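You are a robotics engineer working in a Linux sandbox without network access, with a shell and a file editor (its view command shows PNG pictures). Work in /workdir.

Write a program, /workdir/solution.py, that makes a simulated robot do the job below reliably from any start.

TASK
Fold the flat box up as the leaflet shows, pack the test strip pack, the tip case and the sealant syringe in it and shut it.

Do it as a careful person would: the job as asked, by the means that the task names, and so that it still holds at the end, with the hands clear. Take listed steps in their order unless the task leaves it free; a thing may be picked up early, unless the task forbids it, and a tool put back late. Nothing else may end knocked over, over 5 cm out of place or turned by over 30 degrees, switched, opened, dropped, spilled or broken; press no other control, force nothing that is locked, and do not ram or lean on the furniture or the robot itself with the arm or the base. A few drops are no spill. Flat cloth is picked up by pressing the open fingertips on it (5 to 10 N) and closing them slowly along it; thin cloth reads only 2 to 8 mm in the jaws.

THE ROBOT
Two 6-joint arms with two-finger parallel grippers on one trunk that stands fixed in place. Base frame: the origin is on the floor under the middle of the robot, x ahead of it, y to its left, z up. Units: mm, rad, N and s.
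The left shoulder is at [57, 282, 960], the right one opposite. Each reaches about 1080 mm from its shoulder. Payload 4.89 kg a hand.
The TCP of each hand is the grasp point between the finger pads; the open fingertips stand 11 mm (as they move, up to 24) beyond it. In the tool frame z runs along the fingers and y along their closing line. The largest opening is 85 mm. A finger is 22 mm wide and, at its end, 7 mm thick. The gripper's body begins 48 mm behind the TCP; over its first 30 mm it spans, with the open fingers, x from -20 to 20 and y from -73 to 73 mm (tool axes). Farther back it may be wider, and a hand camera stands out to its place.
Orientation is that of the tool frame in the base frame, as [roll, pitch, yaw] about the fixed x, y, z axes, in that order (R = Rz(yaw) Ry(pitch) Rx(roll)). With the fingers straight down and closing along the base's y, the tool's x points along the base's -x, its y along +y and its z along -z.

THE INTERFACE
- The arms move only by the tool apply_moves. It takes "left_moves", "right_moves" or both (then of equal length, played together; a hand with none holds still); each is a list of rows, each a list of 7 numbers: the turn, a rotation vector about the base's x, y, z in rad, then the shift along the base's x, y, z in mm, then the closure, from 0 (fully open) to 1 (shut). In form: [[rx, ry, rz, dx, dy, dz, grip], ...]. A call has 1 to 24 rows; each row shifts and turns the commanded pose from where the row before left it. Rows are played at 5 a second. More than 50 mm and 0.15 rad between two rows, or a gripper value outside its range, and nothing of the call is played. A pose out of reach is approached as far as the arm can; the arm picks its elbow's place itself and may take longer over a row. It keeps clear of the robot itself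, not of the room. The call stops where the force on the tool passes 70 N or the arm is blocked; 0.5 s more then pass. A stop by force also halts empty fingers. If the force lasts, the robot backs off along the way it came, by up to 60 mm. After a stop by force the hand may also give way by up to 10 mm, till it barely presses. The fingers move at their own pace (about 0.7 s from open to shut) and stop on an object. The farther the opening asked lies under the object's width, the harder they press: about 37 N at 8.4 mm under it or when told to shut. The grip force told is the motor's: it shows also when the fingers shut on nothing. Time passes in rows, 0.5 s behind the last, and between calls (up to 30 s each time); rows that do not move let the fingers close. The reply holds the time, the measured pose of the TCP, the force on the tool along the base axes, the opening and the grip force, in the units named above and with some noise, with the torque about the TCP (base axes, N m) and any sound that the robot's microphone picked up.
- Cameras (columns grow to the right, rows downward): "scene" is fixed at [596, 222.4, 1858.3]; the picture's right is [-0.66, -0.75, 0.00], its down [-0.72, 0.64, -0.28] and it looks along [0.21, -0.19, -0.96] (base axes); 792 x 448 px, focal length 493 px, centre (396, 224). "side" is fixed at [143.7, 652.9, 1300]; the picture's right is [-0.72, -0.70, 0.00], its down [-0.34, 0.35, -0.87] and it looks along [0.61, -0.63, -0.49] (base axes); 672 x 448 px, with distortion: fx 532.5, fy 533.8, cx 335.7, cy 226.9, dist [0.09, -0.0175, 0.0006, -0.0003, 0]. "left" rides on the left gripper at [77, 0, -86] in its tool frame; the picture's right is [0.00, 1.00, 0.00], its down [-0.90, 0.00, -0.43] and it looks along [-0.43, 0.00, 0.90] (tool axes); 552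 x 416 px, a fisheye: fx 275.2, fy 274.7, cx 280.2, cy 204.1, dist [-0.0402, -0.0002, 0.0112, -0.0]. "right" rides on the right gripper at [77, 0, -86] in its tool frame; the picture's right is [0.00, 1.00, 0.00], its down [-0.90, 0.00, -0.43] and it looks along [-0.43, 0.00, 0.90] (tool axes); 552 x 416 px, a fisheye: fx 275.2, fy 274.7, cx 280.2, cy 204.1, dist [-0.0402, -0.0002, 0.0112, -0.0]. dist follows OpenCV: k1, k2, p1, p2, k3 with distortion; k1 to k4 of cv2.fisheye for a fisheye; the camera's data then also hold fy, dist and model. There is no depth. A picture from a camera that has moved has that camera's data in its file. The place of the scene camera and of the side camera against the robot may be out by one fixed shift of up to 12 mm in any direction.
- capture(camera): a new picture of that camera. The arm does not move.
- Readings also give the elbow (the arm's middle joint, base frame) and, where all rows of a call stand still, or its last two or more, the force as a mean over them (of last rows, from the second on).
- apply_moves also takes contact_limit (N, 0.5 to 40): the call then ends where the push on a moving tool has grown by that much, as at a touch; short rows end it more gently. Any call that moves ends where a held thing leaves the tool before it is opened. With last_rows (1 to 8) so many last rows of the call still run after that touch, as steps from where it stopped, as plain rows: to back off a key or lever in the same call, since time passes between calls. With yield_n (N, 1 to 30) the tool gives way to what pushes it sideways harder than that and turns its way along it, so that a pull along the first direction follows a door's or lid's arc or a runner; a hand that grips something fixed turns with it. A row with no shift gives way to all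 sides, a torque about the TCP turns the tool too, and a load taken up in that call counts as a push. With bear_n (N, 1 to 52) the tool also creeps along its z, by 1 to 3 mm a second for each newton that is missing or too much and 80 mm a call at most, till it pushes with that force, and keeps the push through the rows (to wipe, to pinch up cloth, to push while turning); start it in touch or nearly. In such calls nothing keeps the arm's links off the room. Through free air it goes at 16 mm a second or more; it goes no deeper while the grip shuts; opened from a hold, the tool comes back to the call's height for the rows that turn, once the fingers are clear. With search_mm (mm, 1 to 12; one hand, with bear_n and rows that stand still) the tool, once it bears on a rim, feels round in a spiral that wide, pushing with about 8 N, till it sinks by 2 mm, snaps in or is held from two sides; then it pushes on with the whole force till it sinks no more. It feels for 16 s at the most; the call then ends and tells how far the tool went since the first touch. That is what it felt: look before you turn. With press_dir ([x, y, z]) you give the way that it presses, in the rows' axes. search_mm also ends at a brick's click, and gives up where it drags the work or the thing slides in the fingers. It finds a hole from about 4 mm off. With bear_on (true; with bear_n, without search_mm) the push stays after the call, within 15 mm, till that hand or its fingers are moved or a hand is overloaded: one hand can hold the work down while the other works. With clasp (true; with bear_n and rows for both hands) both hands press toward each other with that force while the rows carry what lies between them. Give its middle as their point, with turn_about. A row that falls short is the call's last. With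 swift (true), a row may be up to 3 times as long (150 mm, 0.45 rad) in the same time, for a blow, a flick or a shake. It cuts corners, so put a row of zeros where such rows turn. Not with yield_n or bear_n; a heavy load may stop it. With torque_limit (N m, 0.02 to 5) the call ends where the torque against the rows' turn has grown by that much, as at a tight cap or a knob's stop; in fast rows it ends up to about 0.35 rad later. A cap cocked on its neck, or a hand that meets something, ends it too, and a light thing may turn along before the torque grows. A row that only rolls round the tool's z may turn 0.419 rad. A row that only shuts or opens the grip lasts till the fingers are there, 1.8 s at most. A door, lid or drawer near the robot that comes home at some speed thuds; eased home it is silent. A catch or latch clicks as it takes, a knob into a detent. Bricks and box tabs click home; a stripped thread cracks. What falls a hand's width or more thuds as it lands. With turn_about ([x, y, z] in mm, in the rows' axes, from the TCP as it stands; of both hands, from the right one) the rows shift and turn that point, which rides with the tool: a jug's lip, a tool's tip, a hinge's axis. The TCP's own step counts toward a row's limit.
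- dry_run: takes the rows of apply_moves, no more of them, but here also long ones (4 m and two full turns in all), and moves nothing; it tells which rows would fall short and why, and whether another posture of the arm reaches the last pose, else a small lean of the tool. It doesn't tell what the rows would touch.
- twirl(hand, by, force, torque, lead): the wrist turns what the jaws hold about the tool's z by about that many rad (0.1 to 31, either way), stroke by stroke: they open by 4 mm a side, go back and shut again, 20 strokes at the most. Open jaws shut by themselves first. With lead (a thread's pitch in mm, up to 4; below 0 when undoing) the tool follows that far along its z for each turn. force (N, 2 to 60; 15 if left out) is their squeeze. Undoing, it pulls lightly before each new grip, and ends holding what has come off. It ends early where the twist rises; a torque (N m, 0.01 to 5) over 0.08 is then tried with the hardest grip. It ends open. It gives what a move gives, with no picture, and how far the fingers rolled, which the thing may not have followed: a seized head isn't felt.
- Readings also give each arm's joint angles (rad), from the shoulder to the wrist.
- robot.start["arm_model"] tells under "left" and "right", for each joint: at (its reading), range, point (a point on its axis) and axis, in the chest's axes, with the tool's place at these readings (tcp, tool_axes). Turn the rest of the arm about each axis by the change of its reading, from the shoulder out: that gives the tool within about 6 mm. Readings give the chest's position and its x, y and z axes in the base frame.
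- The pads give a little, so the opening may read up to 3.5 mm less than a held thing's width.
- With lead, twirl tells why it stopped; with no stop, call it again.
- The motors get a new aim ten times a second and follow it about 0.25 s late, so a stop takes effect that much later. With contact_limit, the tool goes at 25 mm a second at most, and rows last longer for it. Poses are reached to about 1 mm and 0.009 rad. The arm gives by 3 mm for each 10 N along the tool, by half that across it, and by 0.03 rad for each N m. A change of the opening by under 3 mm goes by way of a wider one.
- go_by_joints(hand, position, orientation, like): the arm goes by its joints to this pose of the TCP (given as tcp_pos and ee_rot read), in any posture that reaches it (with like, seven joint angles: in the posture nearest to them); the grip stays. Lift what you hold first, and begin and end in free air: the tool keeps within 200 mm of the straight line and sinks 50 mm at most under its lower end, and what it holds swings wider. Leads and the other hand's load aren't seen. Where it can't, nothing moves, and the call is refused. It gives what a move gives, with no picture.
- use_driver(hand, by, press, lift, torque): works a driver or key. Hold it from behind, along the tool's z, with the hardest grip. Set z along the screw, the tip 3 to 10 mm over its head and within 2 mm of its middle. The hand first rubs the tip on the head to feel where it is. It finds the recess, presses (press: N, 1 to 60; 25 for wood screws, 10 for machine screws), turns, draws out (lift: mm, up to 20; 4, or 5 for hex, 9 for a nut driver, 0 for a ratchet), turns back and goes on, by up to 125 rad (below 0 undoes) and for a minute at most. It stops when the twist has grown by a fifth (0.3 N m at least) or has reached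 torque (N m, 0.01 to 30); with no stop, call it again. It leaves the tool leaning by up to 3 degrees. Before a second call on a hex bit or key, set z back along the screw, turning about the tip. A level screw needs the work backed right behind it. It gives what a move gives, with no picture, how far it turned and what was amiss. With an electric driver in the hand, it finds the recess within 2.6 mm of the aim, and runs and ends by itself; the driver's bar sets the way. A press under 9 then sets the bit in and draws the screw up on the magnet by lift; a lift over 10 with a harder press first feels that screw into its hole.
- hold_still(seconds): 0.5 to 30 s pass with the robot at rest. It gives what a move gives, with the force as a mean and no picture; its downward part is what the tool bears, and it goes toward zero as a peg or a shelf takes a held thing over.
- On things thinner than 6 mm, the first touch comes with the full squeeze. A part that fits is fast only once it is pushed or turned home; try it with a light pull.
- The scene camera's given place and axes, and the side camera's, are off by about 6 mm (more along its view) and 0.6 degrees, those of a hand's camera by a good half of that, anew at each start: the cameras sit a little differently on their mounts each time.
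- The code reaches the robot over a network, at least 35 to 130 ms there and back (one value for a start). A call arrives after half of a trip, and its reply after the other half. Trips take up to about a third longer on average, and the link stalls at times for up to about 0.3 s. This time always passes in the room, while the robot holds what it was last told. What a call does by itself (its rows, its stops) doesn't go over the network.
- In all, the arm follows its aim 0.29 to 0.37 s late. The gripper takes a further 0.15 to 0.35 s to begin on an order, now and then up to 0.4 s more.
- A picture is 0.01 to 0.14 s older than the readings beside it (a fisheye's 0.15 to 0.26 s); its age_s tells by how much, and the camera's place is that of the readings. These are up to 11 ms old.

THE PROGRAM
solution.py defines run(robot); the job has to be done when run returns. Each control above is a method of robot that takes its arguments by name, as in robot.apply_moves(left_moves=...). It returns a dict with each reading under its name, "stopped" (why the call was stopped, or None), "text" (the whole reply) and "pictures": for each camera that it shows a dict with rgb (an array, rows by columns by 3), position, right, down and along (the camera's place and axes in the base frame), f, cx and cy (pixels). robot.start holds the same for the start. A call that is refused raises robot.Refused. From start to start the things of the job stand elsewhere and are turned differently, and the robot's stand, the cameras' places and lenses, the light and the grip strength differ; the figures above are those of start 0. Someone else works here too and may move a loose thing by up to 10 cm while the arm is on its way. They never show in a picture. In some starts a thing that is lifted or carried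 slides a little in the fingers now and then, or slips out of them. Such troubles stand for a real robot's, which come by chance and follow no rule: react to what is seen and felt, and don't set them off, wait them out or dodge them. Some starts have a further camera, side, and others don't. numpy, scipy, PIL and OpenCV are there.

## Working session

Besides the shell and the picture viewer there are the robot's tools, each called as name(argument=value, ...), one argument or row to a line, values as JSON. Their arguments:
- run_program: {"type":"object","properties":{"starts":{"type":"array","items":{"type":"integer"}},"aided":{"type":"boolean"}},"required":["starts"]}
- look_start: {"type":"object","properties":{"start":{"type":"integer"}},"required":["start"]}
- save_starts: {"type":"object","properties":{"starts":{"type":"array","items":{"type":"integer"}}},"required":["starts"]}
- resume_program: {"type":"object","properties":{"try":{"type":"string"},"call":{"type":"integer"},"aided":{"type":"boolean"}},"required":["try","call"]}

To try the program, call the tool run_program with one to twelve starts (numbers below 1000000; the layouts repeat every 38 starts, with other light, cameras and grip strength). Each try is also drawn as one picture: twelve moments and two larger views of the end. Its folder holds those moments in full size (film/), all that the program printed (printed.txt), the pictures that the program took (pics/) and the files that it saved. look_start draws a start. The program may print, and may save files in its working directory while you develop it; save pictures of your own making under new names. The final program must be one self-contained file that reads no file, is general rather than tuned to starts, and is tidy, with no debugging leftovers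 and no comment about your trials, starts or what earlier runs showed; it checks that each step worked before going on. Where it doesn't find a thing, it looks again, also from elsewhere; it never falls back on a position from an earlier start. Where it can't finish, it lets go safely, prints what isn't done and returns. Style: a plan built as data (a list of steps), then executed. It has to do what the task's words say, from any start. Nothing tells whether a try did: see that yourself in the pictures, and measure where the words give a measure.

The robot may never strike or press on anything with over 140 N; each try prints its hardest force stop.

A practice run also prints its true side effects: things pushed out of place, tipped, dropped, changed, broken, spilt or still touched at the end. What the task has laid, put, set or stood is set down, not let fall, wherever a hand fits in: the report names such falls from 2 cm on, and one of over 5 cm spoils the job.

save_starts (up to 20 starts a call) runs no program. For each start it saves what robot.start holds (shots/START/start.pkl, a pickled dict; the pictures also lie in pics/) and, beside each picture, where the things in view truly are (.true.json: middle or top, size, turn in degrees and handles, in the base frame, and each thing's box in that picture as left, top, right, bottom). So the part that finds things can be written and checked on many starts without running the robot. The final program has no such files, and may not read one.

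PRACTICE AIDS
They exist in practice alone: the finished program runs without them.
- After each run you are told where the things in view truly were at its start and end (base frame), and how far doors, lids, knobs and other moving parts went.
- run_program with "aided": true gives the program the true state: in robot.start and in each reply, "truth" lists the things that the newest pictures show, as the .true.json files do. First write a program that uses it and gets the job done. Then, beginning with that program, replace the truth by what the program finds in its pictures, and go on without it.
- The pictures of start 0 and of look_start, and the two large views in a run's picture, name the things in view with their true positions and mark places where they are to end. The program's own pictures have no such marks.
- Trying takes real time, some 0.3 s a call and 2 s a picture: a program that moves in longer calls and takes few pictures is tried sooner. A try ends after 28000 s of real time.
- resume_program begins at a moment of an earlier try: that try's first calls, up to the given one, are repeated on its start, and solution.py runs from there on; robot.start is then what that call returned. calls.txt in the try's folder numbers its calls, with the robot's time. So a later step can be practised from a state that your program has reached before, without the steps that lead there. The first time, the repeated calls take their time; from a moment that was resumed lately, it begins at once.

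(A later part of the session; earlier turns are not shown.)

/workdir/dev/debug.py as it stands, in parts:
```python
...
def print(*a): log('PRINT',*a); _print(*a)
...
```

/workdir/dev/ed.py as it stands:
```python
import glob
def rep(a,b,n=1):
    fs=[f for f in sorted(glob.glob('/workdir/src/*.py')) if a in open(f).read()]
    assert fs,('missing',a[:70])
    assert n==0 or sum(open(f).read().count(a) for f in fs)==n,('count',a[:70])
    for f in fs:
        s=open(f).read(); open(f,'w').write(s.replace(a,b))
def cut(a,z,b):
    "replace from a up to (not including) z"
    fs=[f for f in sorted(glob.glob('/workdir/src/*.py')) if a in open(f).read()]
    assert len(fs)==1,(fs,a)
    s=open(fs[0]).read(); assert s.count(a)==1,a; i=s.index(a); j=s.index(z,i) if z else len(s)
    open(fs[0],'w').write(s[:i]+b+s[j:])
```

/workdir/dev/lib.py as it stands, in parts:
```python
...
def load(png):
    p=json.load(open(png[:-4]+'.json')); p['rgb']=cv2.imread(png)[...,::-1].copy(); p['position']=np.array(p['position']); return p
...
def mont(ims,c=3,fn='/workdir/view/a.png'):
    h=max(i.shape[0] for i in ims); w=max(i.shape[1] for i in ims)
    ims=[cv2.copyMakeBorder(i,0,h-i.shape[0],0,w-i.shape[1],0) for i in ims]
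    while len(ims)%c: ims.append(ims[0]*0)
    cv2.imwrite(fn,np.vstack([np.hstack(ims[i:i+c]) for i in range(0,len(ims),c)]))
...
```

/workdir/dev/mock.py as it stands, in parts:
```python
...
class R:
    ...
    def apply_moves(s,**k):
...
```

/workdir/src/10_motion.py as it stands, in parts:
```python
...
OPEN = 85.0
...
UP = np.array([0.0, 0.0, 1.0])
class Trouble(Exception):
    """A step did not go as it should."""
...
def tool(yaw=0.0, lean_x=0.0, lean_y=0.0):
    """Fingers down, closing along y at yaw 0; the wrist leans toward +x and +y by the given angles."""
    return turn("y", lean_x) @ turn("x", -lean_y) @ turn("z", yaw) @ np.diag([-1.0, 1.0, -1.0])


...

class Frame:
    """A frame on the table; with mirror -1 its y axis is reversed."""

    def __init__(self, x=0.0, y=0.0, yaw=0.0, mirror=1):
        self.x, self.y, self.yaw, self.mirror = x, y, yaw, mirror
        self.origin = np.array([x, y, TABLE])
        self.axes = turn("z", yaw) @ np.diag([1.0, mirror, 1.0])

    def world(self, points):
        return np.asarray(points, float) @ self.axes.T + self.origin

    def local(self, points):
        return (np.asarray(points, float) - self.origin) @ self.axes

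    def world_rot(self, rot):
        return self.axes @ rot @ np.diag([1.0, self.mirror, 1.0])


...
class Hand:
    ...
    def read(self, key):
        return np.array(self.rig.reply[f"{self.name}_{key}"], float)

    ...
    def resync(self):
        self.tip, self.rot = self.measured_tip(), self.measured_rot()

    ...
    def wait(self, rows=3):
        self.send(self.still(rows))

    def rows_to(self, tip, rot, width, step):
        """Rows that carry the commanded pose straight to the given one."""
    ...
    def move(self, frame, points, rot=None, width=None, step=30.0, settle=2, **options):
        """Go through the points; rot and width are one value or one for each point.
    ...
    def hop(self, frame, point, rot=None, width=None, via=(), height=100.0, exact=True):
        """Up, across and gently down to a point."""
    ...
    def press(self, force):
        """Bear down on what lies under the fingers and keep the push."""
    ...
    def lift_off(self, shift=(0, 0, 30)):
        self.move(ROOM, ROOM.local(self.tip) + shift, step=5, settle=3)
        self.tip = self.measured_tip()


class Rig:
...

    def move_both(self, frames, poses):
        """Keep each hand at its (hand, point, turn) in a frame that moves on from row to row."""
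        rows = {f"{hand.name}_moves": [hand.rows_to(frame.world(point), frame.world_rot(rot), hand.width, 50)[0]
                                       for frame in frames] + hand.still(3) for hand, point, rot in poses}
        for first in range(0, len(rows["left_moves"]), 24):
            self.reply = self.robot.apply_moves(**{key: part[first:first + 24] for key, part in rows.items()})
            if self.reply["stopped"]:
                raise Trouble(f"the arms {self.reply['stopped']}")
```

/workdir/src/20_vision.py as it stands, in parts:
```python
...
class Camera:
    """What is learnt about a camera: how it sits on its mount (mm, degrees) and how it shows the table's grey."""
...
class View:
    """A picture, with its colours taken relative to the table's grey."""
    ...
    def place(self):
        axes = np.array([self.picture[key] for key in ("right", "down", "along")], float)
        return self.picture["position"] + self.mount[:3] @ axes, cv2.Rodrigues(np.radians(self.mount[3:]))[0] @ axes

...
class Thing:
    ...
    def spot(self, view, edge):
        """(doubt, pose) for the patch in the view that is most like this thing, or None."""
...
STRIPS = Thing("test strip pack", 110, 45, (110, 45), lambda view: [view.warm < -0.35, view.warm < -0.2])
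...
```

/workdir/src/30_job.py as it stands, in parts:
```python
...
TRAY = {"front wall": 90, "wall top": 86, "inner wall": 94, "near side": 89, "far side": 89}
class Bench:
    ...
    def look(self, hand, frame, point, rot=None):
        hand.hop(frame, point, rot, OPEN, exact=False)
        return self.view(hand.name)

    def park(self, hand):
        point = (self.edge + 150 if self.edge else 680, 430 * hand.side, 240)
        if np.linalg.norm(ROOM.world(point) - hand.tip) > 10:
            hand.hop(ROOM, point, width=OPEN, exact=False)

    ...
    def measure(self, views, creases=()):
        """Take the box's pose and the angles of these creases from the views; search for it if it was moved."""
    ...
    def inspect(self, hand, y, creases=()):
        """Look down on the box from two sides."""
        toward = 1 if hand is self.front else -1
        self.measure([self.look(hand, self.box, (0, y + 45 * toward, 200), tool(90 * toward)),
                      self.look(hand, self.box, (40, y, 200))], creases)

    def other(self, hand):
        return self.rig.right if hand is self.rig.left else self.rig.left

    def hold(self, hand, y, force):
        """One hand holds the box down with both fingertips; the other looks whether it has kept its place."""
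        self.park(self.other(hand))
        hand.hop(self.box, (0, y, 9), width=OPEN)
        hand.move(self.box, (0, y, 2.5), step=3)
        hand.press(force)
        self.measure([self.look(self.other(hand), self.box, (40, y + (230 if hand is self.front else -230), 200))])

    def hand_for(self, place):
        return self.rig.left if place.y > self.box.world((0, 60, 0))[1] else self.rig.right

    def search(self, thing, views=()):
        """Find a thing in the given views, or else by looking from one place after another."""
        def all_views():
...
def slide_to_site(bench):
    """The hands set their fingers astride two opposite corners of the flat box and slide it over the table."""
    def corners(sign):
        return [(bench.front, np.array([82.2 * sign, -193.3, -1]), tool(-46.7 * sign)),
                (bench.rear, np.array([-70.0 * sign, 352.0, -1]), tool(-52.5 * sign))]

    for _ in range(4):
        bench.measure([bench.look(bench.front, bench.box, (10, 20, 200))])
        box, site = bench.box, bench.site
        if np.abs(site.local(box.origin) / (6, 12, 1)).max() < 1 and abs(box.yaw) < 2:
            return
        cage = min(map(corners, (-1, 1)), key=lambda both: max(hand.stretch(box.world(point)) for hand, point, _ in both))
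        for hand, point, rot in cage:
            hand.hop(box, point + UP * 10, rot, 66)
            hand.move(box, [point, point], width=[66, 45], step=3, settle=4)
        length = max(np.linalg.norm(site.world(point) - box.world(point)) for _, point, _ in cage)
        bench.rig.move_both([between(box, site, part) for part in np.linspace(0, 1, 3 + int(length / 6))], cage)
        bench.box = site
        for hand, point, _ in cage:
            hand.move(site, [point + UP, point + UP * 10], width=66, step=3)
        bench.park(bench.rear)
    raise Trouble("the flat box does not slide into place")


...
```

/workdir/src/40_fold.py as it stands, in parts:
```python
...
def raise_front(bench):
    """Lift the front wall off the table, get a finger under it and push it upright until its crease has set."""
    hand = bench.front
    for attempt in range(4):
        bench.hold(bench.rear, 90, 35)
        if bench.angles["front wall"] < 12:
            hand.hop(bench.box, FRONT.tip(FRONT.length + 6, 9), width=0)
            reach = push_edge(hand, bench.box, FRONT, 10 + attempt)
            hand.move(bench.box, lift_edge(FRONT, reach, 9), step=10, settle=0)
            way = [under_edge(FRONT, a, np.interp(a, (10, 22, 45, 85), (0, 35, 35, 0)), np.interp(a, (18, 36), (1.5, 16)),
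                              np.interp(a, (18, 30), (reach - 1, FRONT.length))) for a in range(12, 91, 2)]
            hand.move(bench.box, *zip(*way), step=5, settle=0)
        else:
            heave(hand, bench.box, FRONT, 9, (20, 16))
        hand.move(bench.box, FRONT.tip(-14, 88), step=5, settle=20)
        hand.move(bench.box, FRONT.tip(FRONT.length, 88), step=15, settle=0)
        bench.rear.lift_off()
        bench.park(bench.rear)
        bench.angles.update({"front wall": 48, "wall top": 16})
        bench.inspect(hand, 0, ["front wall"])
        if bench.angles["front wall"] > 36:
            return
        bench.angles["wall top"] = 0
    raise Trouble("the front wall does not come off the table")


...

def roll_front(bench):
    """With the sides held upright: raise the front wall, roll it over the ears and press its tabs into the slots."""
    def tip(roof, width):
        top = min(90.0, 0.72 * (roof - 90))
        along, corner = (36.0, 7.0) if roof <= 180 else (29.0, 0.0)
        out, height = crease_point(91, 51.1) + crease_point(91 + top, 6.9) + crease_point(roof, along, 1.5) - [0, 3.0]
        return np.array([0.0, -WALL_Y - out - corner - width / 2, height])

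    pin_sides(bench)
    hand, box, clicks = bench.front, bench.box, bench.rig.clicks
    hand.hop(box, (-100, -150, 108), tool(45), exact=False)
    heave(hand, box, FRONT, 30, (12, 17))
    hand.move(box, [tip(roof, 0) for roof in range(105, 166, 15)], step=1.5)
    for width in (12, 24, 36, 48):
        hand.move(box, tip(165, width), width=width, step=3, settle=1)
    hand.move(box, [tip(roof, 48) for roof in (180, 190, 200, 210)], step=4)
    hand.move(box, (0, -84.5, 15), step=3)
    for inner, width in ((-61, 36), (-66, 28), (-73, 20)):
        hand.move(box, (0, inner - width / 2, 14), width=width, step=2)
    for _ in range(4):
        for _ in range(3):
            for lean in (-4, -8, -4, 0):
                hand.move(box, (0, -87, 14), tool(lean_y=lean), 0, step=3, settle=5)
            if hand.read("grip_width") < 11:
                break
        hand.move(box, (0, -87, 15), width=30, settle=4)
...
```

```bash
cd /workdir; W=110 dev/st 041 1 'pack=|case=|syringe=' | awk '/^==/{c=0} c++<4'; dev/rg 041_start1 48 54;  dev/st 041_start20 2 'box=|FIT'
```

```text
== 041_start1
#31 63s l -50,-322,6 F 0,-0,0 w45 pack=(637,294,749,130,0) 
#33 66s l -50,-322,40 F 1,-1,-2 w45 pack=(636,294,786,130,0) 
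#34 68s l -41,-379,40 F -0,-0,-1 w45 pack=(644,350,786,-180,0) 
== 041_start14
#35 69s r -95,347,5 F -0,0,0 w20 syringe=(621,-268,750,-162,0) 
#36 70s r -94,347,40 F -1,0,-0 w20 syringe=(622,-269,784,-162,0) 
#37 74s r -61,554,40 F 1,0,-0 w20 syringe=(613,-486,783,-90,0) 
== 041_start20
== 041_start35
#33 68s l -209,463,5 F -0,1,-0 w45 pack=(807,248,749,41,0) 
#35 71s l -210,466,41 F 0,1,-2 w44 pack=(807,251,786,41,0) 
#36 73s l -254,571,40 F -0,0,-1 w44 pack=(811,363,786,0,0) 
== 041_start37
#33 65s l 245,337,8 F 0,-0,0 w45 pack=(637,325,749,154,0) 
#35 68s l 244,337,42 F -1,-0,-1 w45 pack=(636,325,785,154,0) 
#36 70s l 377,331,41 F 0,-1,-1 w45 pack=(747,396,785,180,0) leaflet=(1011,39,873,-99,0) 
== 041_start5
#31 63s l 160,481,5 F 0,-0,-0 w45 pack=(670,280,749,-157,0) 
#33 66s l 160,480,41 F -1,-0,-1 w45 pack=(670,280,787,-157,0) 
#34 68s l 165,489,40 F 0,-0,-0 w45 pack=(670,290,786,-179,0) 
#48 103s r 70,352,9 F 0,-0,0 w67 
#49 105s r 71,352,3 F -1,1,7 w46 box=(695,-30,742,-179,0) 
#50 106s l -85,-196,0 F 0,-0,1 w48 box=(690,-27,742,-179,0) !! stopped in row 4 (left hand): the held thing left the tool; the commanded pos
#50 106s r 68,350,4 F -0,-1,0 w45 !! stopped in row 4 (left hand): the held thing left the tool; the commanded pose is now the measured one
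PRINT make room for folding: the arms stopped in row 4 (left hand): the held thing left the tool; the commanded pose is now the measured one
#51 108s l -84,-195,0 F 1,-0,-0 w46 box=(691,-28,742,-180,0) 
#52 110s l -85,-196,30 F -0,-0,-1 w46 
#53 112s r 68,350,3 F -0,-1,1 w45 
#54 114s r 68,350,33 F 0,-1,0 w45 
#48 94s l -83,-194,100 F -0,1,-0 w66 
#49 99s l -84,-194,10 F -0,0,-0 w66 
#50 100s l -82,-193,8 F -0,-0,0 w66 
#51 103s l -81,-193,0 F -2,-0,4 w46 box=(778,49,741,170,0) 
#52 106s r 70,352,100 F -0,-1,-1 w66 
#53 111s r 70,351,8 F 1,-0,0 w66 
#54 113s r 70,352,10 F -0,1,0 w66 
== 041_start20
FIT#49 577.8 -148.2 -1.8 q0.84  true (576, -148, 741, -2, 0)
#55 130s l -127,137,38 F -3,6,3 w0 box=(576,-149,741,-2,0) LBE=41 
#77 189s r -3,-61,16 F 0,0,-0 w85 box=(574,-149,742,-2,0) 
FIT#84 574.0 -149.0 -1.8 q0.99 {'near back ear': 92, 'far back ear': 91} true (574, -149, 742, -2, 0)
```

```bash
cd /workdir && python3 - <<'E'
exec(open('dev/ed.py').read())
cut('    def move_both(self',None,'''    def move_both(self, frames, poses):
        """Keep each hand at its (hand, point, turn) in a frame that moves on from row to row."""
        frames = frames + frames[-1:] * 3
        while frames:
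            self.reply = self.robot.apply_moves(**{
                f"{hand.name}_moves": [hand.rows_to(frame.world(point), frame.world_rot(rot), hand.width, 50)[0]
                                       for frame in frames[:24]] for hand, point, rot in poses})
            stopped = self.reply["stopped"]
            if stopped:
                for hand in self.hands:
                    hand.wait()
                    hand.resync()
                if "left the tool" not in stopped:
                    raise Trouble(f"the arms {stopped}")
            frames = frames[rows_played(stopped, 24):]


''')
rep('''                told = re.search(r"row (\\d+)", stopped)
                row = min(int(told.group(1)), len(chunk)) - 1 if told else len(chunk) - 1
''','''                row = rows_played(stopped, len(chunk)) - 1
''')
rep('''class Frame:''','''def rows_played(stopped, sent):
    told = re.search(r"row (\\d+)", stopped or "")
    return min(int(told.group(1)), sent) if told else sent


class Frame:''')
rep('''            hand.hop(box, point + UP * 10, rot, 66)
            hand.move(box, [point, point], width=[66, 50], step=3, settle=4)
'''.replace('50]','45]'),'''            hand.hop(box, point + UP * 10, rot, 70)
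            hand.move(box, point, step=3)
        for hand, point, _ in cage:
            hand.move(box, [point] * 4, width=[60, 53, 48, 45], settle=3)
''')
rep('width=66, step=3','width=70, step=3')
cut('    def hold(self, hand, y, force):','    def hand_for','''    def hold(self, hand, y, force):
        """One hand holds the box down with both fingertips; the other looks whether it has kept its place."""
        box = self.box
        self.park(self.other(hand))
        hand.hop(box, (0, y, 9), width=OPEN)
        hand.move(box, (0, y, 2.5), step=3)
        hand.press(force)
        self.measure([self.look(self.other(hand), box, (40, y + (230 if hand is self.front else -230), 200))])
        if np.linalg.norm(self.box.origin - box.origin) > 8 or abs(self.box.yaw - box.yaw) > 2.5:
            raise Trouble("the box has been moved")
        self.box = box

''')
rep('''        bench.angles.update({"front wall": 48, "wall top": 16})
        bench.inspect(hand, 0, ["front wall"])
        if bench.angles["front wall"] > 36:
            return
        bench.angles["wall top"] = 0
''','''        bench.angles.update({"front wall": 36, "wall top": 26})
        bench.inspect(hand, -20, ["front wall", "wall top"])
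        if bench.angles["front wall"] + bench.angles["wall top"] / 2 > 36:
            return
''')
cut('    for inner, width in ((-61, 36)','    bench.rear.lift_off()\n    bench.park(bench.rear)\n    bench.angles.update(TRAY)','''    for _ in range(4):
        squeeze_wall(hand, box)
        hand.hop(box, (0, -87, 64), width=0, height=75)
        hand.move(box, (0, -87, 55), step=2)
        hand.press(35)
        hand.lift_off()
        if bench.rig.clicks >= clicks + 2:
            break
        hand.hop(box, (0, -85, 15), width=36, height=80)
''')
rep('def roll_front(bench):','''def squeeze_wall(hand, box):
    """Squeeze the inner wall against the front wall, rocking the hand so that the tabs ride over the floor."""
    hand.move(box, (0, -79, 14), width=36, step=2)
    for _ in range(4):
        hand.move(box, (0, -80, 14), tool(lean_y=10), 28, step=3)
        for lean in (10, 5, 0, -4, 0):
            hand.move(box, (0, -86 + lean / 4, 14), tool(lean_y=lean), 0, step=3, settle=4)
        if hand.read("grip_width") < 11.5:
            hand.wait(15)
            break
    hand.move(box, (0, -86, 15), width=30, settle=4)


def roll_front(bench):''')
E
dev/mk; python3 dev/mock.py 0 | tail -3
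```

```text
  trouble the sealant syringe does not lie in the box
pack the sealant syringe 502 1163 764
shut the lid 546 1272 866
```

run_program(
  starts=[39,73,75,41,46,49],
  aided=true,
)

```text
start 39: the program ran to its end; ended at 1336 s after 583 calls; force stops 0; side effects: none; picture: runs/043_start39/film.png
truly, at the start (base frame, mm): flat box middle [693.0, -27.0, 741.0], turned -179.0 degrees; test strip pack middle [638.0, 294.0, 749.0], turned 131.0 degrees; flat box inside top [693.0, -29.0, 743.0], turned -179.0 degrees; tip case middle [908.0, -401.0, 750.0], turned -15.0 degrees; sealant syringe middle [533.0, -410.0, 750.0], turned -6.0 degrees; flat box inner wall middle [689.0, 147.0, 741.0], turned to -0.0 degrees (shut 90.0, open 0.0); flat box right lid wing middle [585.0, -262.0, 741.0], turned to 0.0 degrees (shut 90.0, open 0.0); flat box wall top middle [690.0, 119.0, 741.0], turned to -0.0 degrees (shut 90.0, open 0.0); flat box front wall middle [691.0, 90.0, 741.0], turned to -0.0 degrees (shut 90.0, open 0.0); flat box right front ear middle [569.0, 88.0, 741.0], turned to -0.0 degrees (shut 90.0, open 0.0); flat box right back ear middle [573.0, -146.0, 741.0], turned to 0.0 degrees (shut 90.0, open 0.0); flat box lid middle [697.0, -256.0, 741.0], turned to 0.0 degrees (shut 90.0, open 0.0); flat box left front ear middle [813.0, 93.0, 741.0], turned to -0.0 degrees (shut 90.0, open 0.0); flat box lid flap middle [699.0, -364.0, 741.0], turned to 0.0 degrees (shut 90.0, open 0.0); flat box back wall middle [695.0, -144.0, 741.0], turned to -0.0 degrees (shut 90.0, open 0.0); flat box right side middle [571.0, -29.0, 741.0], turned to 0.0 degrees (shut 90.0, open 0.0)
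truly, at the end (base frame, mm): flat box middle [567.0, 60.0, 741.0], turned 179.0 degrees; test strip pack middle [644.0, 351.0, 749.0], turned 180.0 degrees; flat box inside top [567.0, 58.0, 743.0], turned 179.0 degrees; tip case middle [908.0, -401.0, 750.0], turned -15.0 degrees; sealant syringe middle [533.0, -410.0, 750.0], turned -6.0 degrees; flat box lid flap middle [563.0, -215.0, 892.0], turned to 54.9 degrees (shut 90.0, open 0.0); flat box left lid wing middle [655.0, -137.0, 839.0], turned to 92.1 degrees (shut 90.0, open 0.0); flat box lid middle [564.0, -144.0, 821.0], turned to -0.5 degrees (shut 90.0, open 0.0); flat box wall top middle [568.0, 148.0, 793.0], turned to 81.9 degrees (shut 90.0, open 0.0); flat box right lid wing middle [473.0, -134.0, 839.0], turned to 92.1 degrees (shut 90.0, open 0.0); flat box front wall middle [568.0, 151.0, 767.0], turned to 89.5 degrees (shut 90.0, open 0.0); flat box left front ear middle [636.0, 147.0, 768.0], turned to 89.9 degrees (shut 90.0, open 0.0); flat box inner wall middle [568.0, 144.0, 768.0], turned to 97.2 degrees (shut 90.0, open 0.0); flat box right front ear middle [500.0, 149.0, 768.0], turned to 89.9 degrees (shut 90.0, open 0.0); flat box left side middle [664.0, 58.0, 767.0], turned to 88.7 degrees (shut 90.0, open 0.0); flat box back wall middle [565.0, -53.0, 756.0], turned to 35.5 degrees (shut 90.0, open 0.0)
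truly, parts that move: flat box inner wall turns from 90 (shut) to 0 (open) degrees: -0 at the start, -0.1 to 110.6 on the way, 97.2 at the end; flat box right lid wing turns from 90 (shut) to 0 (open) degrees: 0 at the start, -0.1 to 158.8 on the way, 92.1 at the end; flat box wall top turns from 90 (shut) to 0 (open) degrees: -0 at the start, -0.1 to 92 on the way, 81.9 at the end; flat box front wall turns from 90 (shut) to 0 (open) degrees: -0 at the start, -0 to 90.6 on the way, 89.5 at the end; flat box right front ear turns from 90 (shut) to 0 (open) degrees: -0 at the start, -0 to 156.2 on the way, 89.9 at the end; flat box right back ear turns from 90 (shut) to 0 (open) degrees: 0 at the start, 0 to 155.2 on the way, 90 at the end; flat box lid turns from 90 (shut) to 0 (open) degrees: 0 at the start, -1 to 12.2 on the way, -0.5 at the end; flat box left front ear turns from 90 (shut) to 0 (open) degrees: -0 at the start, -0 to 155.8 on the way, 89.9 at the end
pack the test strip pack: the test strip pack is not where it was seen
pack the test strip pack: the test strip pack is not where it was seen
pack the test strip pack: the test strip pack is not where it was seen
Not done: pack the test strip pack; pack the tip case; pack the sealant syringe; shut the lid

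start 73: the program ran to its end; ended at 1481 s after 569 calls; force stops 0; side effects: none; picture: runs/043_start73/film.png
truly, at the start (base frame, mm): flat box middle [807.0, -261.0, 741.0], turned -24.0 degrees; test strip pack middle [806.0, 249.0, 749.0], turned 41.0 degrees; flat box inside top [808.0, -260.0, 743.0], turned -24.0 degrees; tip case middle [695.0, -630.0, 750.0], turned 157.0 degrees; sealant syringe middle [666.0, -504.0, 750.0], turned 69.0 degrees; flat box left front ear middle [648.0, -318.0, 741.0], turned to -0.0 degrees (shut 90.0, open 0.0); flat box inner wall middle [736.0, -420.0, 741.0], turned to -0.0 degrees (shut 90.0, open 0.0); flat box left side middle [696.0, -211.0, 741.0], turned to 0.0 degrees (shut 90.0, open 0.0); flat box wall top middle [747.0, -394.0, 741.0], turned to -0.0 degrees (shut 90.0, open 0.0); flat box front wall middle [759.0, -368.0, 741.0], turned to -0.0 degrees (shut 90.0, open 0.0); flat box left back ear middle [744.0, -105.0, 741.0], turned to 0.0 degrees (shut 90.0, open 0.0); flat box left lid wing middle [801.0, -3.0, 741.0], turned to 0.0 degrees (shut 90.0, open 0.0)
truly, at the end (base frame, mm): flat box middle [695.0, -69.0, 741.0], turned 0.0 degrees; test strip pack middle [792.0, 365.0, 749.0], turned 0.0 degrees; flat box inside top [695.0, -67.0, 743.0], turned 0.0 degrees; tip case middle [695.0, -630.0, 750.0], turned 157.0 degrees; sealant syringe middle [666.0, -504.0, 750.0], turned 69.0 degrees; flat box lid flap middle [696.0, 268.0, 742.0], turned to -0.0 degrees (shut 90.0, open 0.0); flat box inner wall middle [694.0, -242.0, 752.0], turned to 1.0 degrees (shut 90.0, open 0.0); flat box wall top middle [694.0, -215.0, 743.0], turned to 17.6 degrees (shut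 90.0, open 0.0); flat box right front ear middle [784.0, -159.0, 780.0], turned to 87.6 degrees (shut 90.0, open 0.0); flat box front wall middle [695.0, -186.0, 742.0], turned to 0.4 degrees (shut 90.0, open 0.0); flat box right lid wing middle [808.0, 163.0, 742.0], turned to 0.2 degrees (shut 90.0, open 0.0); flat box lid middle [696.0, 160.0, 742.0], turned to 0.0 degrees (shut 90.0, open 0.0); flat box left front ear middle [605.0, -157.0, 780.0], turned to 89.9 degrees (shut 90.0, open 0.0); flat box left lid wing middle [584.0, 164.0, 742.0], turned to 0.2 degrees (shut 90.0, open 0.0); flat box right side middle [808.0, -69.0, 762.0], turned to 51.3 degrees (shut 90.0, open 0.0)
truly, parts that move: flat box left front ear turns from 90 (shut) to 0 (open) degrees: -0 at the start, -0 to 155.9 on the way, 89.9 at the end; flat box inner wall turns from 90 (shut) to 0 (open) degrees: -0 at the start, -1.6 to 14.5 on the way, 1 at the end; flat box left side turns from 90 (shut) to 0 (open) degrees: 0 at the start, -0.1 to 92 on the way, 51.3 at the end; flat box wall top turns from 90 (shut) to 0 (open) degrees: -0 at the start, -0 to 42.9 on the way, 17.6 at the end; flat box front wall turns from 90 (shut) to 0 (open) degrees: -0 at the start, -0.1 to 12.4 on the way, 0.4 at the end; flat box left back ear turns from 90 (shut) to 0 (open) degrees: 0 at the start, 0 to 155.9 on the way, 89.8 at the end; flat box left lid wing turns from 90 (shut) to 0 (open) degrees: 0 at the start, -0.2 to 0.2 on the way, 0.2 at the end; flat box right front ear turns from 90 (shut) to 0 (open) degrees: -0 at the start, -0 to 152.2 on the way, 87.6 at the end
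fold up the front wall: the front wall does not come off the table
fold up the front wall: the front wall does not come off the table
fold up the front wall: the front wall does not come off the table
Not done: fold up the front wall; roll the front wall over into its slots; fold up the lid's wings and flap; fold up the back wall; pack the test strip pack; pack the tip case; pack the sealant syringe; shut the lid

start 75: the program ran to its end; ended at 620 s after 253 calls; force stops 0; side effects: none; picture: runs/043_start75/film.png
truly, at the start (base frame, mm): flat box middle [633.0, -93.0, 741.0], turned 36.0 degrees; test strip pack middle [636.0, 324.0, 749.0], turned 154.0 degrees; flat box inside top [632.0, -92.0, 743.0], turned 36.0 degrees; tip case middle [790.0, -330.0, 750.0], turned -6.0 degrees; sealant syringe middle [628.0, -502.0, 750.0], turned -167.0 degrees; flat box right lid wing middle [588.0, 161.0, 741.0], turned to 0.0 degrees (shut 90.0, open 0.0); flat box right back ear middle [664.0, 73.0, 741.0], turned to 0.0 degrees (shut 90.0, open 0.0); flat box lid middle [499.0, 93.0, 741.0], turned to -0.0 degrees (shut 90.0, open 0.0); flat box back wall middle [565.0, 2.0, 741.0], turned to -0.0 degrees (shut 90.0, open 0.0); flat box lid flap middle [436.0, 180.0, 741.0], turned to 0.0 degrees (shut 90.0, open 0.0); flat box left front ear middle [604.0, -260.0, 741.0], turned to -0.0 degrees (shut 90.0, open 0.0); flat box right side middle [732.0, -21.0, 741.0], turned to 0.0 degrees (shut 90.0, open 0.0); flat box left lid wing middle [406.0, 30.0, 741.0], turned to 0.0 degrees (shut 90.0, open 0.0); flat box left side middle [535.0, -165.0, 741.0], turned to 0.0 degrees (shut 90.0, open 0.0); flat box inner wall middle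 [736.0, -234.0, 741.0], turned to -0.0 degrees (shut 90.0, open 0.0); flat box left back ear middle [466.0, -70.0, 741.0], turned to 0.0 degrees (shut 90.0, open 0.0)
truly, at the end (base frame, mm): flat box middle [745.0, -49.0, 742.0], turned 1.0 degrees; test strip pack middle [750.0, 394.0, 749.0], turned 180.0 degrees; flat box inside top [744.0, -48.0, 743.0], turned 1.0 degrees; tip case middle [790.0, -330.0, 750.0], turned -6.0 degrees; sealant syringe middle [628.0, -502.0, 750.0], turned -167.0 degrees; flat box inner wall middle [747.0, -224.0, 742.0], turned to 0.2 degrees (shut 90.0, open 0.0); flat box wall top middle [747.0, -195.0, 742.0], turned to -0.0 degrees (shut 90.0, open 0.0); flat box lid flap middle [739.0, 288.0, 742.0], turned to -0.1 degrees (shut 90.0, open 0.0); flat box front wall middle [746.0, -166.0, 742.0], turned to 0.1 degrees (shut 90.0, open 0.0); flat box right front ear middle [868.0, -136.0, 771.0], turned to 89.0 degrees (shut 90.0, open 0.0); flat box left front ear middle [657.0, -139.0, 780.0], turned to 89.1 degrees (shut 90.0, open 0.0); flat box lid middle [741.0, 180.0, 742.0], turned to 0.0 degrees (shut 90.0, open 0.0); flat box right lid wing middle [853.0, 185.0, 742.0], turned to 0.1 degrees (shut 90.0, open 0.0); flat box left lid wing middle [629.0, 182.0, 742.0], turned to 0.1 degrees (shut 90.0, open 0.0); flat box right side middle [867.0, -47.0, 742.0], turned to 0.1 degrees (shut 90.0, open 0.0); flat box left side middle [632.0, -51.0, 762.0], turned to 51.8 degrees (shut 90.0, open 0.0)
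truly, parts that move: flat box right lid wing turns from 90 (shut) to 0 (open) degrees: 0 at the start, 0 to 0.1 on the way, 0.1 at the end; flat box right back ear turns from 90 (shut) to 0 (open) degrees: 0 at the start, 0 to 156.7 on the way, 90.7 at the end; flat box lid turns from 90 (shut) to 0 (open) degrees: -0 at the start, -0 to 0.1 on the way, 0 at the end; flat box back wall turns from 90 (shut) to 0 (open) degrees: -0 at the start, -0 to 0.1 on the way, -0 at the end; flat box lid flap turns from 90 (shut) to 0 (open) degrees: 0 at the start, -0.1 to 0.1 on the way, -0.1 at the end; flat box left front ear turns from 90 (shut) to 0 (open) degrees: -0 at the start, -0 to 154.1 on the way, 89.1 at the end; flat box right side turns from 90 (shut) to 0 (open) degrees: 0 at the start, 0 to 0.2 on the way, 0.1 at the end; flat box left lid wing turns from 90 (shut) to 0 (open) degrees: 0 at the start, -0.1 to 0.1 on the way, 0.1 at the end
fold up the sides: something is in the way of the right hand
fold up the sides: something is in the way of the right hand
fold up the sides: something is in the way of the right hand
Not done: fold up the sides; fold up the front wall; roll the front wall over into its slots; fold up the lid's wings and flap; fold up the back wall; pack the test strip pack; pack the tip case; pack the sealant syringe; shut the lid

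start 41: the program ran to its end; ended at 1259 s after 570 calls; force stops 0; side effects: none; picture: runs/043_start41/film.png
truly, at the start (base frame, mm): flat box middle [723.0, -102.0, 741.0], turned 14.0 degrees; test strip pack middle [692.0, 318.0, 749.0], turned -140.0 degrees; flat box inside top [722.0, -100.0, 743.0], turned 14.0 degrees; tip case middle [598.0, -409.0, 750.0], turned 61.0 degrees; sealant syringe middle [831.0, -435.0, 750.0], turned 106.0 degrees; flat box lid middle [668.0, 121.0, 741.0], turned to 0.0 degrees (shut 90.0, open 0.0); flat box back wall middle [695.0, 12.0, 741.0], turned to -0.0 degrees (shut 90.0, open 0.0); flat box left lid wing middle [558.0, 97.0, 741.0], turned to 0.0 degrees (shut 90.0, open 0.0); flat box left front ear middle [632.0, -245.0, 741.0], turned to -0.0 degrees (shut 90.0, open 0.0); flat box left back ear middle [576.0, -18.0, 741.0], turned to 0.0 degrees (shut 90.0, open 0.0); flat box lid flap middle [642.0, 225.0, 741.0], turned to 0.0 degrees (shut 90.0, open 0.0); flat box right lid wing middle [776.0, 151.0, 741.0], turned to 0.0 degrees (shut 90.0, open 0.0); flat box inner wall middle [765.0, -271.0, 741.0], turned to -0.0 degrees (shut 90.0, open 0.0); flat box wall top middle [758.0, -244.0, 741.0], turned to -0.0 degrees (shut 90.0, open 0.0); flat box right back ear middle [813.0, 41.0, 741.0], turned to 0.0 degrees (shut 90.0, open 0.0); flat box front wall middle [751.0, -216.0, 741.0], turned to -0.0 degrees (shut 90.0, open 0.0)
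truly, at the end (base frame, mm): flat box middle [660.0, -97.0, 741.0], turned -1.0 degrees; test strip pack middle [688.0, 335.0, 749.0], turned 180.0 degrees; flat box inside top [660.0, -95.0, 743.0], turned -1.0 degrees; tip case middle [598.0, -409.0, 750.0], turned 61.0 degrees; sealant syringe middle [831.0, -435.0, 750.0], turned 106.0 degrees; flat box lid flap middle [666.0, 180.0, 890.0], turned to 53.5 degrees (shut 90.0, open 0.0); flat box wall top middle [659.0, -185.0, 793.0], turned to 88.9 degrees (shut 90.0, open 0.0); flat box right front ear middle [726.0, -186.0, 767.0], turned to 89.6 degrees (shut 90.0, open 0.0); flat box front wall middle [659.0, -188.0, 767.0], turned to 89.4 degrees (shut 90.0, open 0.0); flat box inner wall middle [659.0, -181.0, 768.0], turned to 90.3 degrees (shut 90.0, open 0.0); flat box left front ear middle [591.0, -184.0, 767.0], turned to 89.6 degrees (shut 90.0, open 0.0); flat box lid middle [664.0, 108.0, 820.0], turned to -0.5 degrees (shut 90.0, open 0.0); flat box right lid wing middle [755.0, 98.0, 838.0], turned to 91.9 degrees (shut 90.0, open 0.0); flat box left lid wing middle [573.0, 101.0, 838.0], turned to 91.1 degrees (shut 90.0, open 0.0); flat box right side middle [757.0, -98.0, 767.0], turned to 89.1 degrees (shut 90.0, open 0.0); flat box left side middle [564.0, -95.0, 767.0], turned to 89.1 degrees (shut 90.0, open 0.0)
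truly, parts that move: flat box lid turns from 90 (shut) to 0 (open) degrees: 0 at the start, -1.1 to 11.6 on the way, -0.5 at the end; flat box back wall turns from 90 (shut) to 0 (open) degrees: -0 at the start, -0 to 35.5 on the way, 35 at the end; flat box left lid wing turns from 90 (shut) to 0 (open) degrees: 0 at the start, -0.1 to 157.5 on the way, 91.1 at the end; flat box left front ear turns from 90 (shut) to 0 (open) degrees: -0 at the start, -0 to 156.2 on the way, 89.6 at the end; flat box left back ear turns from 90 (shut) to 0 (open) degrees: 0 at the start, 0 to 154.4 on the way, 89.3 at the end; flat box lid flap turns from 90 (shut) to 0 (open) degrees: 0 at the start, -0.1 to 94.8 on the way, 53.5 at the end; flat box right lid wing turns from 90 (shut) to 0 (open) degrees: 0 at the start, -0.1 to 159.1 on the way, 91.9 at the end; flat box inner wall turns from 90 (shut) to 0 (open) degrees: -0 at the start, -0 to 110.6 on the way, 90.3 at the end
pack the test strip pack: the test strip pack is not where it was seen
pack the test strip pack: the test strip pack is not where it was seen
pack the test strip pack: the test strip pack is not where it was seen
Not done: pack the test strip pack; pack the tip case; pack the sealant syringe; shut the lid

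start 46: the program ran to its end; ended at 334 s after 188 calls; force stops 0; side effects: none; picture: runs/043_start46/film.png
truly, at the start (base frame, mm): flat box middle [798.0, -162.0, 741.0], turned 28.0 degrees; test strip pack middle [732.0, 316.0, 749.0], turned -9.0 degrees; flat box inside top [798.0, -160.0, 743.0], turned 28.0 degrees; tip case middle [674.0, -394.0, 750.0], turned -23.0 degrees; sealant syringe middle [738.0, -597.0, 750.0], turned -2.0 degrees; flat box lid flap middle [643.0, 137.0, 741.0], turned to 0.0 degrees (shut 90.0, open 0.0); flat box lid middle [692.0, 42.0, 741.0], turned to 0.0 degrees (shut 90.0, open 0.0); flat box left lid wing middle [592.0, -7.0, 741.0], turned to 0.0 degrees (shut 90.0, open 0.0); flat box right lid wing middle [790.0, 97.0, 741.0], turned to 0.0 degrees (shut 90.0, open 0.0); flat box left side middle [690.0, -218.0, 741.0], turned to 0.0 degrees (shut 90.0, open 0.0); flat box left front ear middle [744.0, -322.0, 741.0], turned to -0.0 degrees (shut 90.0, open 0.0); flat box back wall middle [744.0, -58.0, 741.0], turned to -0.0 degrees (shut 90.0, open 0.0); flat box left back ear middle [636.0, -114.0, 741.0], turned to 0.0 degrees (shut 90.0, open 0.0); flat box right back ear middle [853.0, -2.0, 741.0], turned to 0.0 degrees (shut 90.0, open 0.0)
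truly, at the end (base frame, mm): flat box middle [798.0, -162.0, 741.0], turned 28.0 degrees; test strip pack middle [732.0, 316.0, 749.0], turned -9.0 degrees; flat box inside top [798.0, -160.0, 743.0], turned 28.0 degrees; tip case middle [674.0, -394.0, 750.0], turned -23.0 degrees; sealant syringe middle [738.0, -597.0, 750.0], turned -2.0 degrees; flat box left front ear middle [744.0, -322.0, 741.0], turned to -0.0 degrees (shut 90.0, open 0.0); flat box inner wall middle [879.0, -316.0, 741.0], turned to -0.0 degrees (shut 90.0, open 0.0); flat box wall top middle [866.0, -291.0, 741.0], turned to -0.0 degrees (shut 90.0, open 0.0); flat box front wall middle [853.0, -266.0, 741.0], turned to -0.0 degrees (shut 90.0, open 0.0); flat box left side middle [690.0, -218.0, 741.0], turned to 0.0 degrees (shut 90.0, open 0.0); flat box right front ear middle [961.0, -209.0, 741.0], turned to -0.0 degrees (shut 90.0, open 0.0); flat box lid flap middle [643.0, 137.0, 741.0], turned to 0.0 degrees (shut 90.0, open 0.0); flat box right lid wing middle [790.0, 97.0, 741.0], turned to 0.0 degrees (shut 90.0, open 0.0); flat box left back ear middle [636.0, -114.0, 741.0], turned to 0.0 degrees (shut 90.0, open 0.0); flat box right side middle [907.0, -105.0, 741.0], turned to 0.0 degrees (shut 90.0, open 0.0); flat box back wall middle [744.0, -58.0, 741.0], turned to -0.0 degrees (shut 90.0, open 0.0)
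truly, parts that move: flat box lid flap turns from 90 (shut) to 0 (open) degrees: 0 at the start, 0 to 0 on the way, 0 at the end; flat box lid turns from 90 (shut) to 0 (open) degrees: 0 at the start, 0 to 0 on the way, 0 at the end; flat box left lid wing turns from 90 (shut) to 0 (open) degrees: 0 at the start, 0 to 0 on the way, 0 at the end; flat box right lid wing turns from 90 (shut) to 0 (open) degrees: 0 at the start, 0 to 0 on the way, 0 at the end; flat box left side turns from 90 (shut) to 0 (open) degrees: 0 at the start, 0 to 0 on the way, 0 at the end; flat box left front ear turns from 90 (shut) to 0 (open) degrees: -0 at the start, -0 to -0 on the way, -0 at the end; flat box back wall turns from 90 (shut) to 0 (open) degrees: -0 at the start, -0 to -0 on the way, -0 at the end; flat box left back ear turns from 90 (shut) to 0 (open) degrees: 0 at the start, 0 to 0 on the way, 0 at the end
make room for folding: the test strip pack is not where it was seen
make room for folding: the test strip pack is not where it was seen
make room for folding: the test strip pack is not where it was seen
Not done: make room for folding; fold up the back ears; fold up the front ears; fold up the sides; fold up the front wall; roll the front wall over into its slots; fold up the lid's wings and flap; fold up the back wall; pack the test strip pack; pack the tip case; pack the sealant syringe; shut the lid

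start 49: the program ran to its end; ended at 1837 s after 741 calls; force stops 0; side effects: none; picture: runs/043_start49/film.png
truly, at the start (base frame, mm): flat box middle [732.0, 67.0, 741.0], turned 22.0 degrees; test strip pack middle [727.0, 541.0, 749.0], turned -67.0 degrees; flat box inside top [732.0, 68.0, 743.0], turned 22.0 degrees; tip case middle [869.0, -220.0, 750.0], turned 119.0 degrees; sealant syringe middle [667.0, -239.0, 750.0], turned 26.0 degrees; flat box lid middle [647.0, 280.0, 741.0], turned to 0.0 degrees (shut 90.0, open 0.0); flat box left lid wing middle [541.0, 241.0, 741.0], turned to 0.0 degrees (shut 90.0, open 0.0); flat box back wall middle [688.0, 176.0, 741.0], turned to -0.0 degrees (shut 90.0, open 0.0); flat box lid flap middle [606.0, 379.0, 741.0], turned to 0.0 degrees (shut 90.0, open 0.0); flat box right lid wing middle [749.0, 325.0, 741.0], turned to 0.0 degrees (shut 90.0, open 0.0); flat box left back ear middle [575.0, 130.0, 741.0], turned to 0.0 degrees (shut 90.0, open 0.0); flat box left front ear middle [663.0, -88.0, 741.0], turned to -0.0 degrees (shut 90.0, open 0.0); flat box right back ear middle [802.0, 221.0, 741.0], turned to 0.0 degrees (shut 90.0, open 0.0); flat box left side middle [619.0, 21.0, 741.0], turned to 0.0 degrees (shut 90.0, open 0.0); flat box front wall middle [776.0, -42.0, 741.0], turned to -0.0 degrees (shut 90.0, open 0.0); flat box right side middle [845.0, 113.0, 741.0], turned to 0.0 degrees (shut 90.0, open 0.0)
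truly, at the end (base frame, mm): flat box middle [650.0, -6.0, 741.0], turned -1.0 degrees; test strip pack middle [625.0, 50.0, 752.0], turned -2.0 degrees; flat box inside top [650.0, -4.0, 743.0], turned -1.0 degrees; tip case middle [703.0, -2.0, 753.0], turned 178.0 degrees; sealant syringe middle [630.0, -43.0, 753.0], turned 88.0 degrees; flat box wall top middle [648.0, -94.0, 793.0], turned to 86.9 degrees (shut 90.0, open 0.0); flat box right front ear middle [715.0, -96.0, 767.0], turned to 89.6 degrees (shut 90.0, open 0.0); flat box front wall middle [647.0, -97.0, 767.0], turned to 89.4 degrees (shut 90.0, open 0.0); flat box inner wall middle [648.0, -90.0, 768.0], turned to 92.3 degrees (shut 90.0, open 0.0); flat box lid flap middle [648.0, -86.0, 773.0], turned to 87.6 degrees (shut 90.0, open 0.0); flat box back wall middle [652.0, 87.0, 767.0], turned to 87.5 degrees (shut 90.0, open 0.0); flat box right back ear middle [720.0, 81.0, 767.0], turned to 89.5 degrees (shut 90.0, open 0.0); flat box left front ear middle [580.0, -92.0, 767.0], turned to 89.6 degrees (shut 90.0, open 0.0); flat box left back ear middle [584.0, 84.0, 767.0], turned to 89.5 degrees (shut 90.0, open 0.0)
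truly, parts that move: flat box lid turns from 90 (shut) to 0 (open) degrees: 0 at the start, -1.1 to 92 on the way, 92 at the end; flat box left lid wing turns from 90 (shut) to 0 (open) degrees: 0 at the start, -0.1 to 159.4 on the way, 91.6 at the end; flat box back wall turns from 90 (shut) to 0 (open) degrees: -0 at the start, -0 to 90.5 on the way, 87.5 at the end; flat box lid flap turns from 90 (shut) to 0 (open) degrees: 0 at the start, 0 to 101.4 on the way, 87.6 at the end; flat box right lid wing turns from 90 (shut) to 0 (open) degrees: 0 at the start, 0 to 159.9 on the way, 91.8 at the end; flat box left back ear turns from 90 (shut) to 0 (open) degrees: 0 at the start, 0 to 152.3 on the way, 89.5 at the end; flat box left front ear turns from 90 (shut) to 0 (open) degrees: -0 at the start, -0 to 153 on the way, 89.6 at the end; flat box right back ear turns from 90 (shut) to 0 (open) degrees: 0 at the start, 0 to 159.4 on the way, 89.5 at the end
fold up the front wall: the front wall does not come off the table
The box is folded, packed and shut.
```

```bash
cd /workdir && W=200 dev/sm 043 '^PRINT [^N]|CRASH|q0\.[0-6]|click'
```

```text
== /workdir/runs/043_start39 17:59
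#316 770s l 1,-87,53 F -8,-2,34 w0 WT=82 IW=97 !! heard: click, click
PRINT pack the test strip pack: the test strip pack is not where it was seen
PRINT pack the test strip pack: the test strip pack is not where it was seen
PRINT pack the test strip pack: the test strip pack is not where it was seen
== /workdir/runs/043_start41 17:59
#288 679s r 1,-86,53 F -8,-0,36 w0 box=(665,-96,741,-1,0) WT=89 IW=90 !! heard: click, click
PRINT pack the test strip pack: the test strip pack is not where it was seen
PRINT pack the test strip pack: the test strip pack is not where it was seen
PRINT pack the test strip pack: the test strip pack is not where it was seen
== /workdir/runs/043_start46 17:59
PRINT make room for folding: the test strip pack is not where it was seen
PRINT make room for folding: the test strip pack is not where it was seen
PRINT make room for folding: the test strip pack is not where it was seen
== /workdir/runs/043_start49 17:59
PRINT fold up the front wall: the front wall does not come off the table
#517 1297s r -1,-85,53 F -8,-1,35 w0 WT=87 IW=92 !! heard: click, click
PRINT The box is folded, packed and shut.
== /workdir/runs/043_start73 17:59
PRINT fold up the front wall: the front wall does not come off the table
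PRINT fold up the front wall: the front wall does not come off the table
PRINT fold up the front wall: the front wall does not come off the table
== /workdir/runs/043_start75 17:59
PRINT fold up the sides: something is in the way of the right hand
PRINT fold up the sides: something is in the way of the right hand
PRINT fold up the sides: something is in the way of the right hand
```

```bash
cd /workdir; grep -h "STEP 1 " runs/04[13]*/log.txt | awk '{printf "%s ",$NF}'; echo; W=100 dev/st 043_start73 5 | head -32; ls runs/043_start46/pics | sed -n 19,30p | tr '\n' ' '
cat >> dev/lib.py <<'E'
def runviews(run,step):
    d=glob.glob(f'/workdir/runs/{run}*')[0]; s=dict(eval(l) for l in open(d+'/states.txt'))[step]; C={}
    for n,(m,g) in s['cams'].items(): C[n]=Camera(); C[n].mount[:]=m; C[n].grey=g
    return [View(load(f),C[f.split('_')[-1][:-4]]) for f in sorted(glob.glob(d+'/pics/*.png')) if 'side' not in f.split('/')[-1]],s
E
python3 - <<'E'
exec(open('/workdir/dev/lib.py').read())
ims=[]
for r in ('043_start39','043_start41','043_start46'):
    V,s=runviews(r,1)
    v=[v for v in V if v.picture['position'][2]<980][-1]
    print(r,[(x and (round(x[0],2),round(x[1].x),round(x[1].y),round(x[1].yaw))) for x in [STRIPS.spot(w,s['edge']) for w in V[-5:]]])
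    ims.append(v.picture['rgb'][...,::-1])
mont(ims)
E
```

```text
454.5 507.0 454.5 604.5 634.5 554.5 454.5 554.5 602.0 554.5 604.5 634.5 
== 043_start73
FIT#223 716.9 -80.5 -1.9 q0.90  true (715, -81, 741, -1, 0)
#230 557s r 2,-202,18 F 2,-8,1 w0 IW=5 WT=6 FW=4 
#231 563s r 3,-166,61 F 1,-4,1 w0 IW=14 WT=43 FW=12 
#232 568s r 1,-98,93 F -0,-0,1 w0 FW=0 WT=16 IW=-2 
#235 579s l -4,92,14 F 0,1,-0 w85 box=(714,-80,742,-1,0) 
FIT#242 714.2 -79.3 -1.9 q0.99 {'front wall': 4, 'wall top': 6} true (714, -80, 742, -1, 0)
#249 613s l 1,90,3 F 1,-0,1 w85 box=(714,-80,741,-1,0) 
FIT#253 715.5 -79.9 -2.0 q0.91  true (714, -80, 741, -1, 0)
#257 631s r -0,-209,0 F 2,-17,4 w0 box=(714,-79,741,-1,0) 
#258 635s r -1,-201,18 F 3,-5,1 w0 IW=5 WT=28 
#259 640s r -1,-166,60 F -1,0,0 w0 IW=1 WT=17 
#263 656s l -3,91,14 F -0,0,0 w85 box=(712,-78,741,-1,0) 
FIT#270 712.4 -77.6 -1.9 q0.98 {'front wall': 4, 'wall top': 8} true (712, -78, 741, -1, 0)
#276 689s l -1,90,3 F -0,0,0 w85 box=(712,-78,742,-1,0) 
#277 691s l -1,89,2 F -12,6,36 w86 box=(712,-78,741,-1,0) 
FIT#281 713.9 -78.0 -1.9 q0.89  true (712, -78, 741, -1, 0)
#286 710s r -1,-208,2 F -2,-14,5 w0 WT=19 
#287 714s r -1,-202,20 F -1,-1,-0 w0 IW=5 WT=27 FW=5 
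#288 719s r -1,-166,62 F 0,0,0 w0 IW=1 WT=17 FW=0 
#292 735s l -3,92,14 F -0,0,-0 w85 box=(710,-77,742,-1,0) 
FIT#299 710.8 -76.8 -1.8 q0.99 {'front wall': 3, 'wall top': 10} true (710, -77, 742, -1, 0)
#306 769s l 0,90,3 F 0,1,5 w86 box=(710,-77,741,-1,0) 
FIT#310 712.3 -76.6 -1.9 q0.87  true (710, -77, 741, -1, 0)
#315 789s r 1,-208,2 F 1,-16,4 w0 box=(710,-76,741,-1,0) WT=19 
#316 792s r 1,-200,19 F 2,-3,0 w0 IW=6 WT=29 FW=3 
#317 798s r 2,-163,62 F 1,-0,0 w0 IW=1 WT=17 FW=0 
#321 814s l -2,94,13 F 1,-1,1 w85 box=(709,-76,742,-1,0) 
FIT#328 709.2 -75.0 -1.6 q0.99 {'front wall': 4, 'wall top': 9} true (709, -76, 742, -1, 0)
PRINT fold up the front wall: the front wall does not come off the table
#339 856s l 1,90,3 F -0,0,2 w85 box=(709,-76,741,-1,0) 
FIT#344 710.3 -75.1 -1.7 q0.87  true (709, -76, 741, -1, 0)
014_left.json 014_left.png 019_right.json 019_right.png 022_right.json 022_right.png 025_right.json 025_right.png 031_left.json 031_left.png 036_left.json 036_left.png 043_start39 [(np.float64(0.35), 640, 351, 180), None, None, (np.float64(0.32), 642, 350, 180), None]
043_start41 [(np.float64(0.23), 689, 336, 180), None, None, (np.float64(0.23), 689, 336, 180), None]
043_start46 [(np.float64(0.37), 733, 314, 171), None, None, (np.float64(0.38), 732, 315, 171), None]
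```

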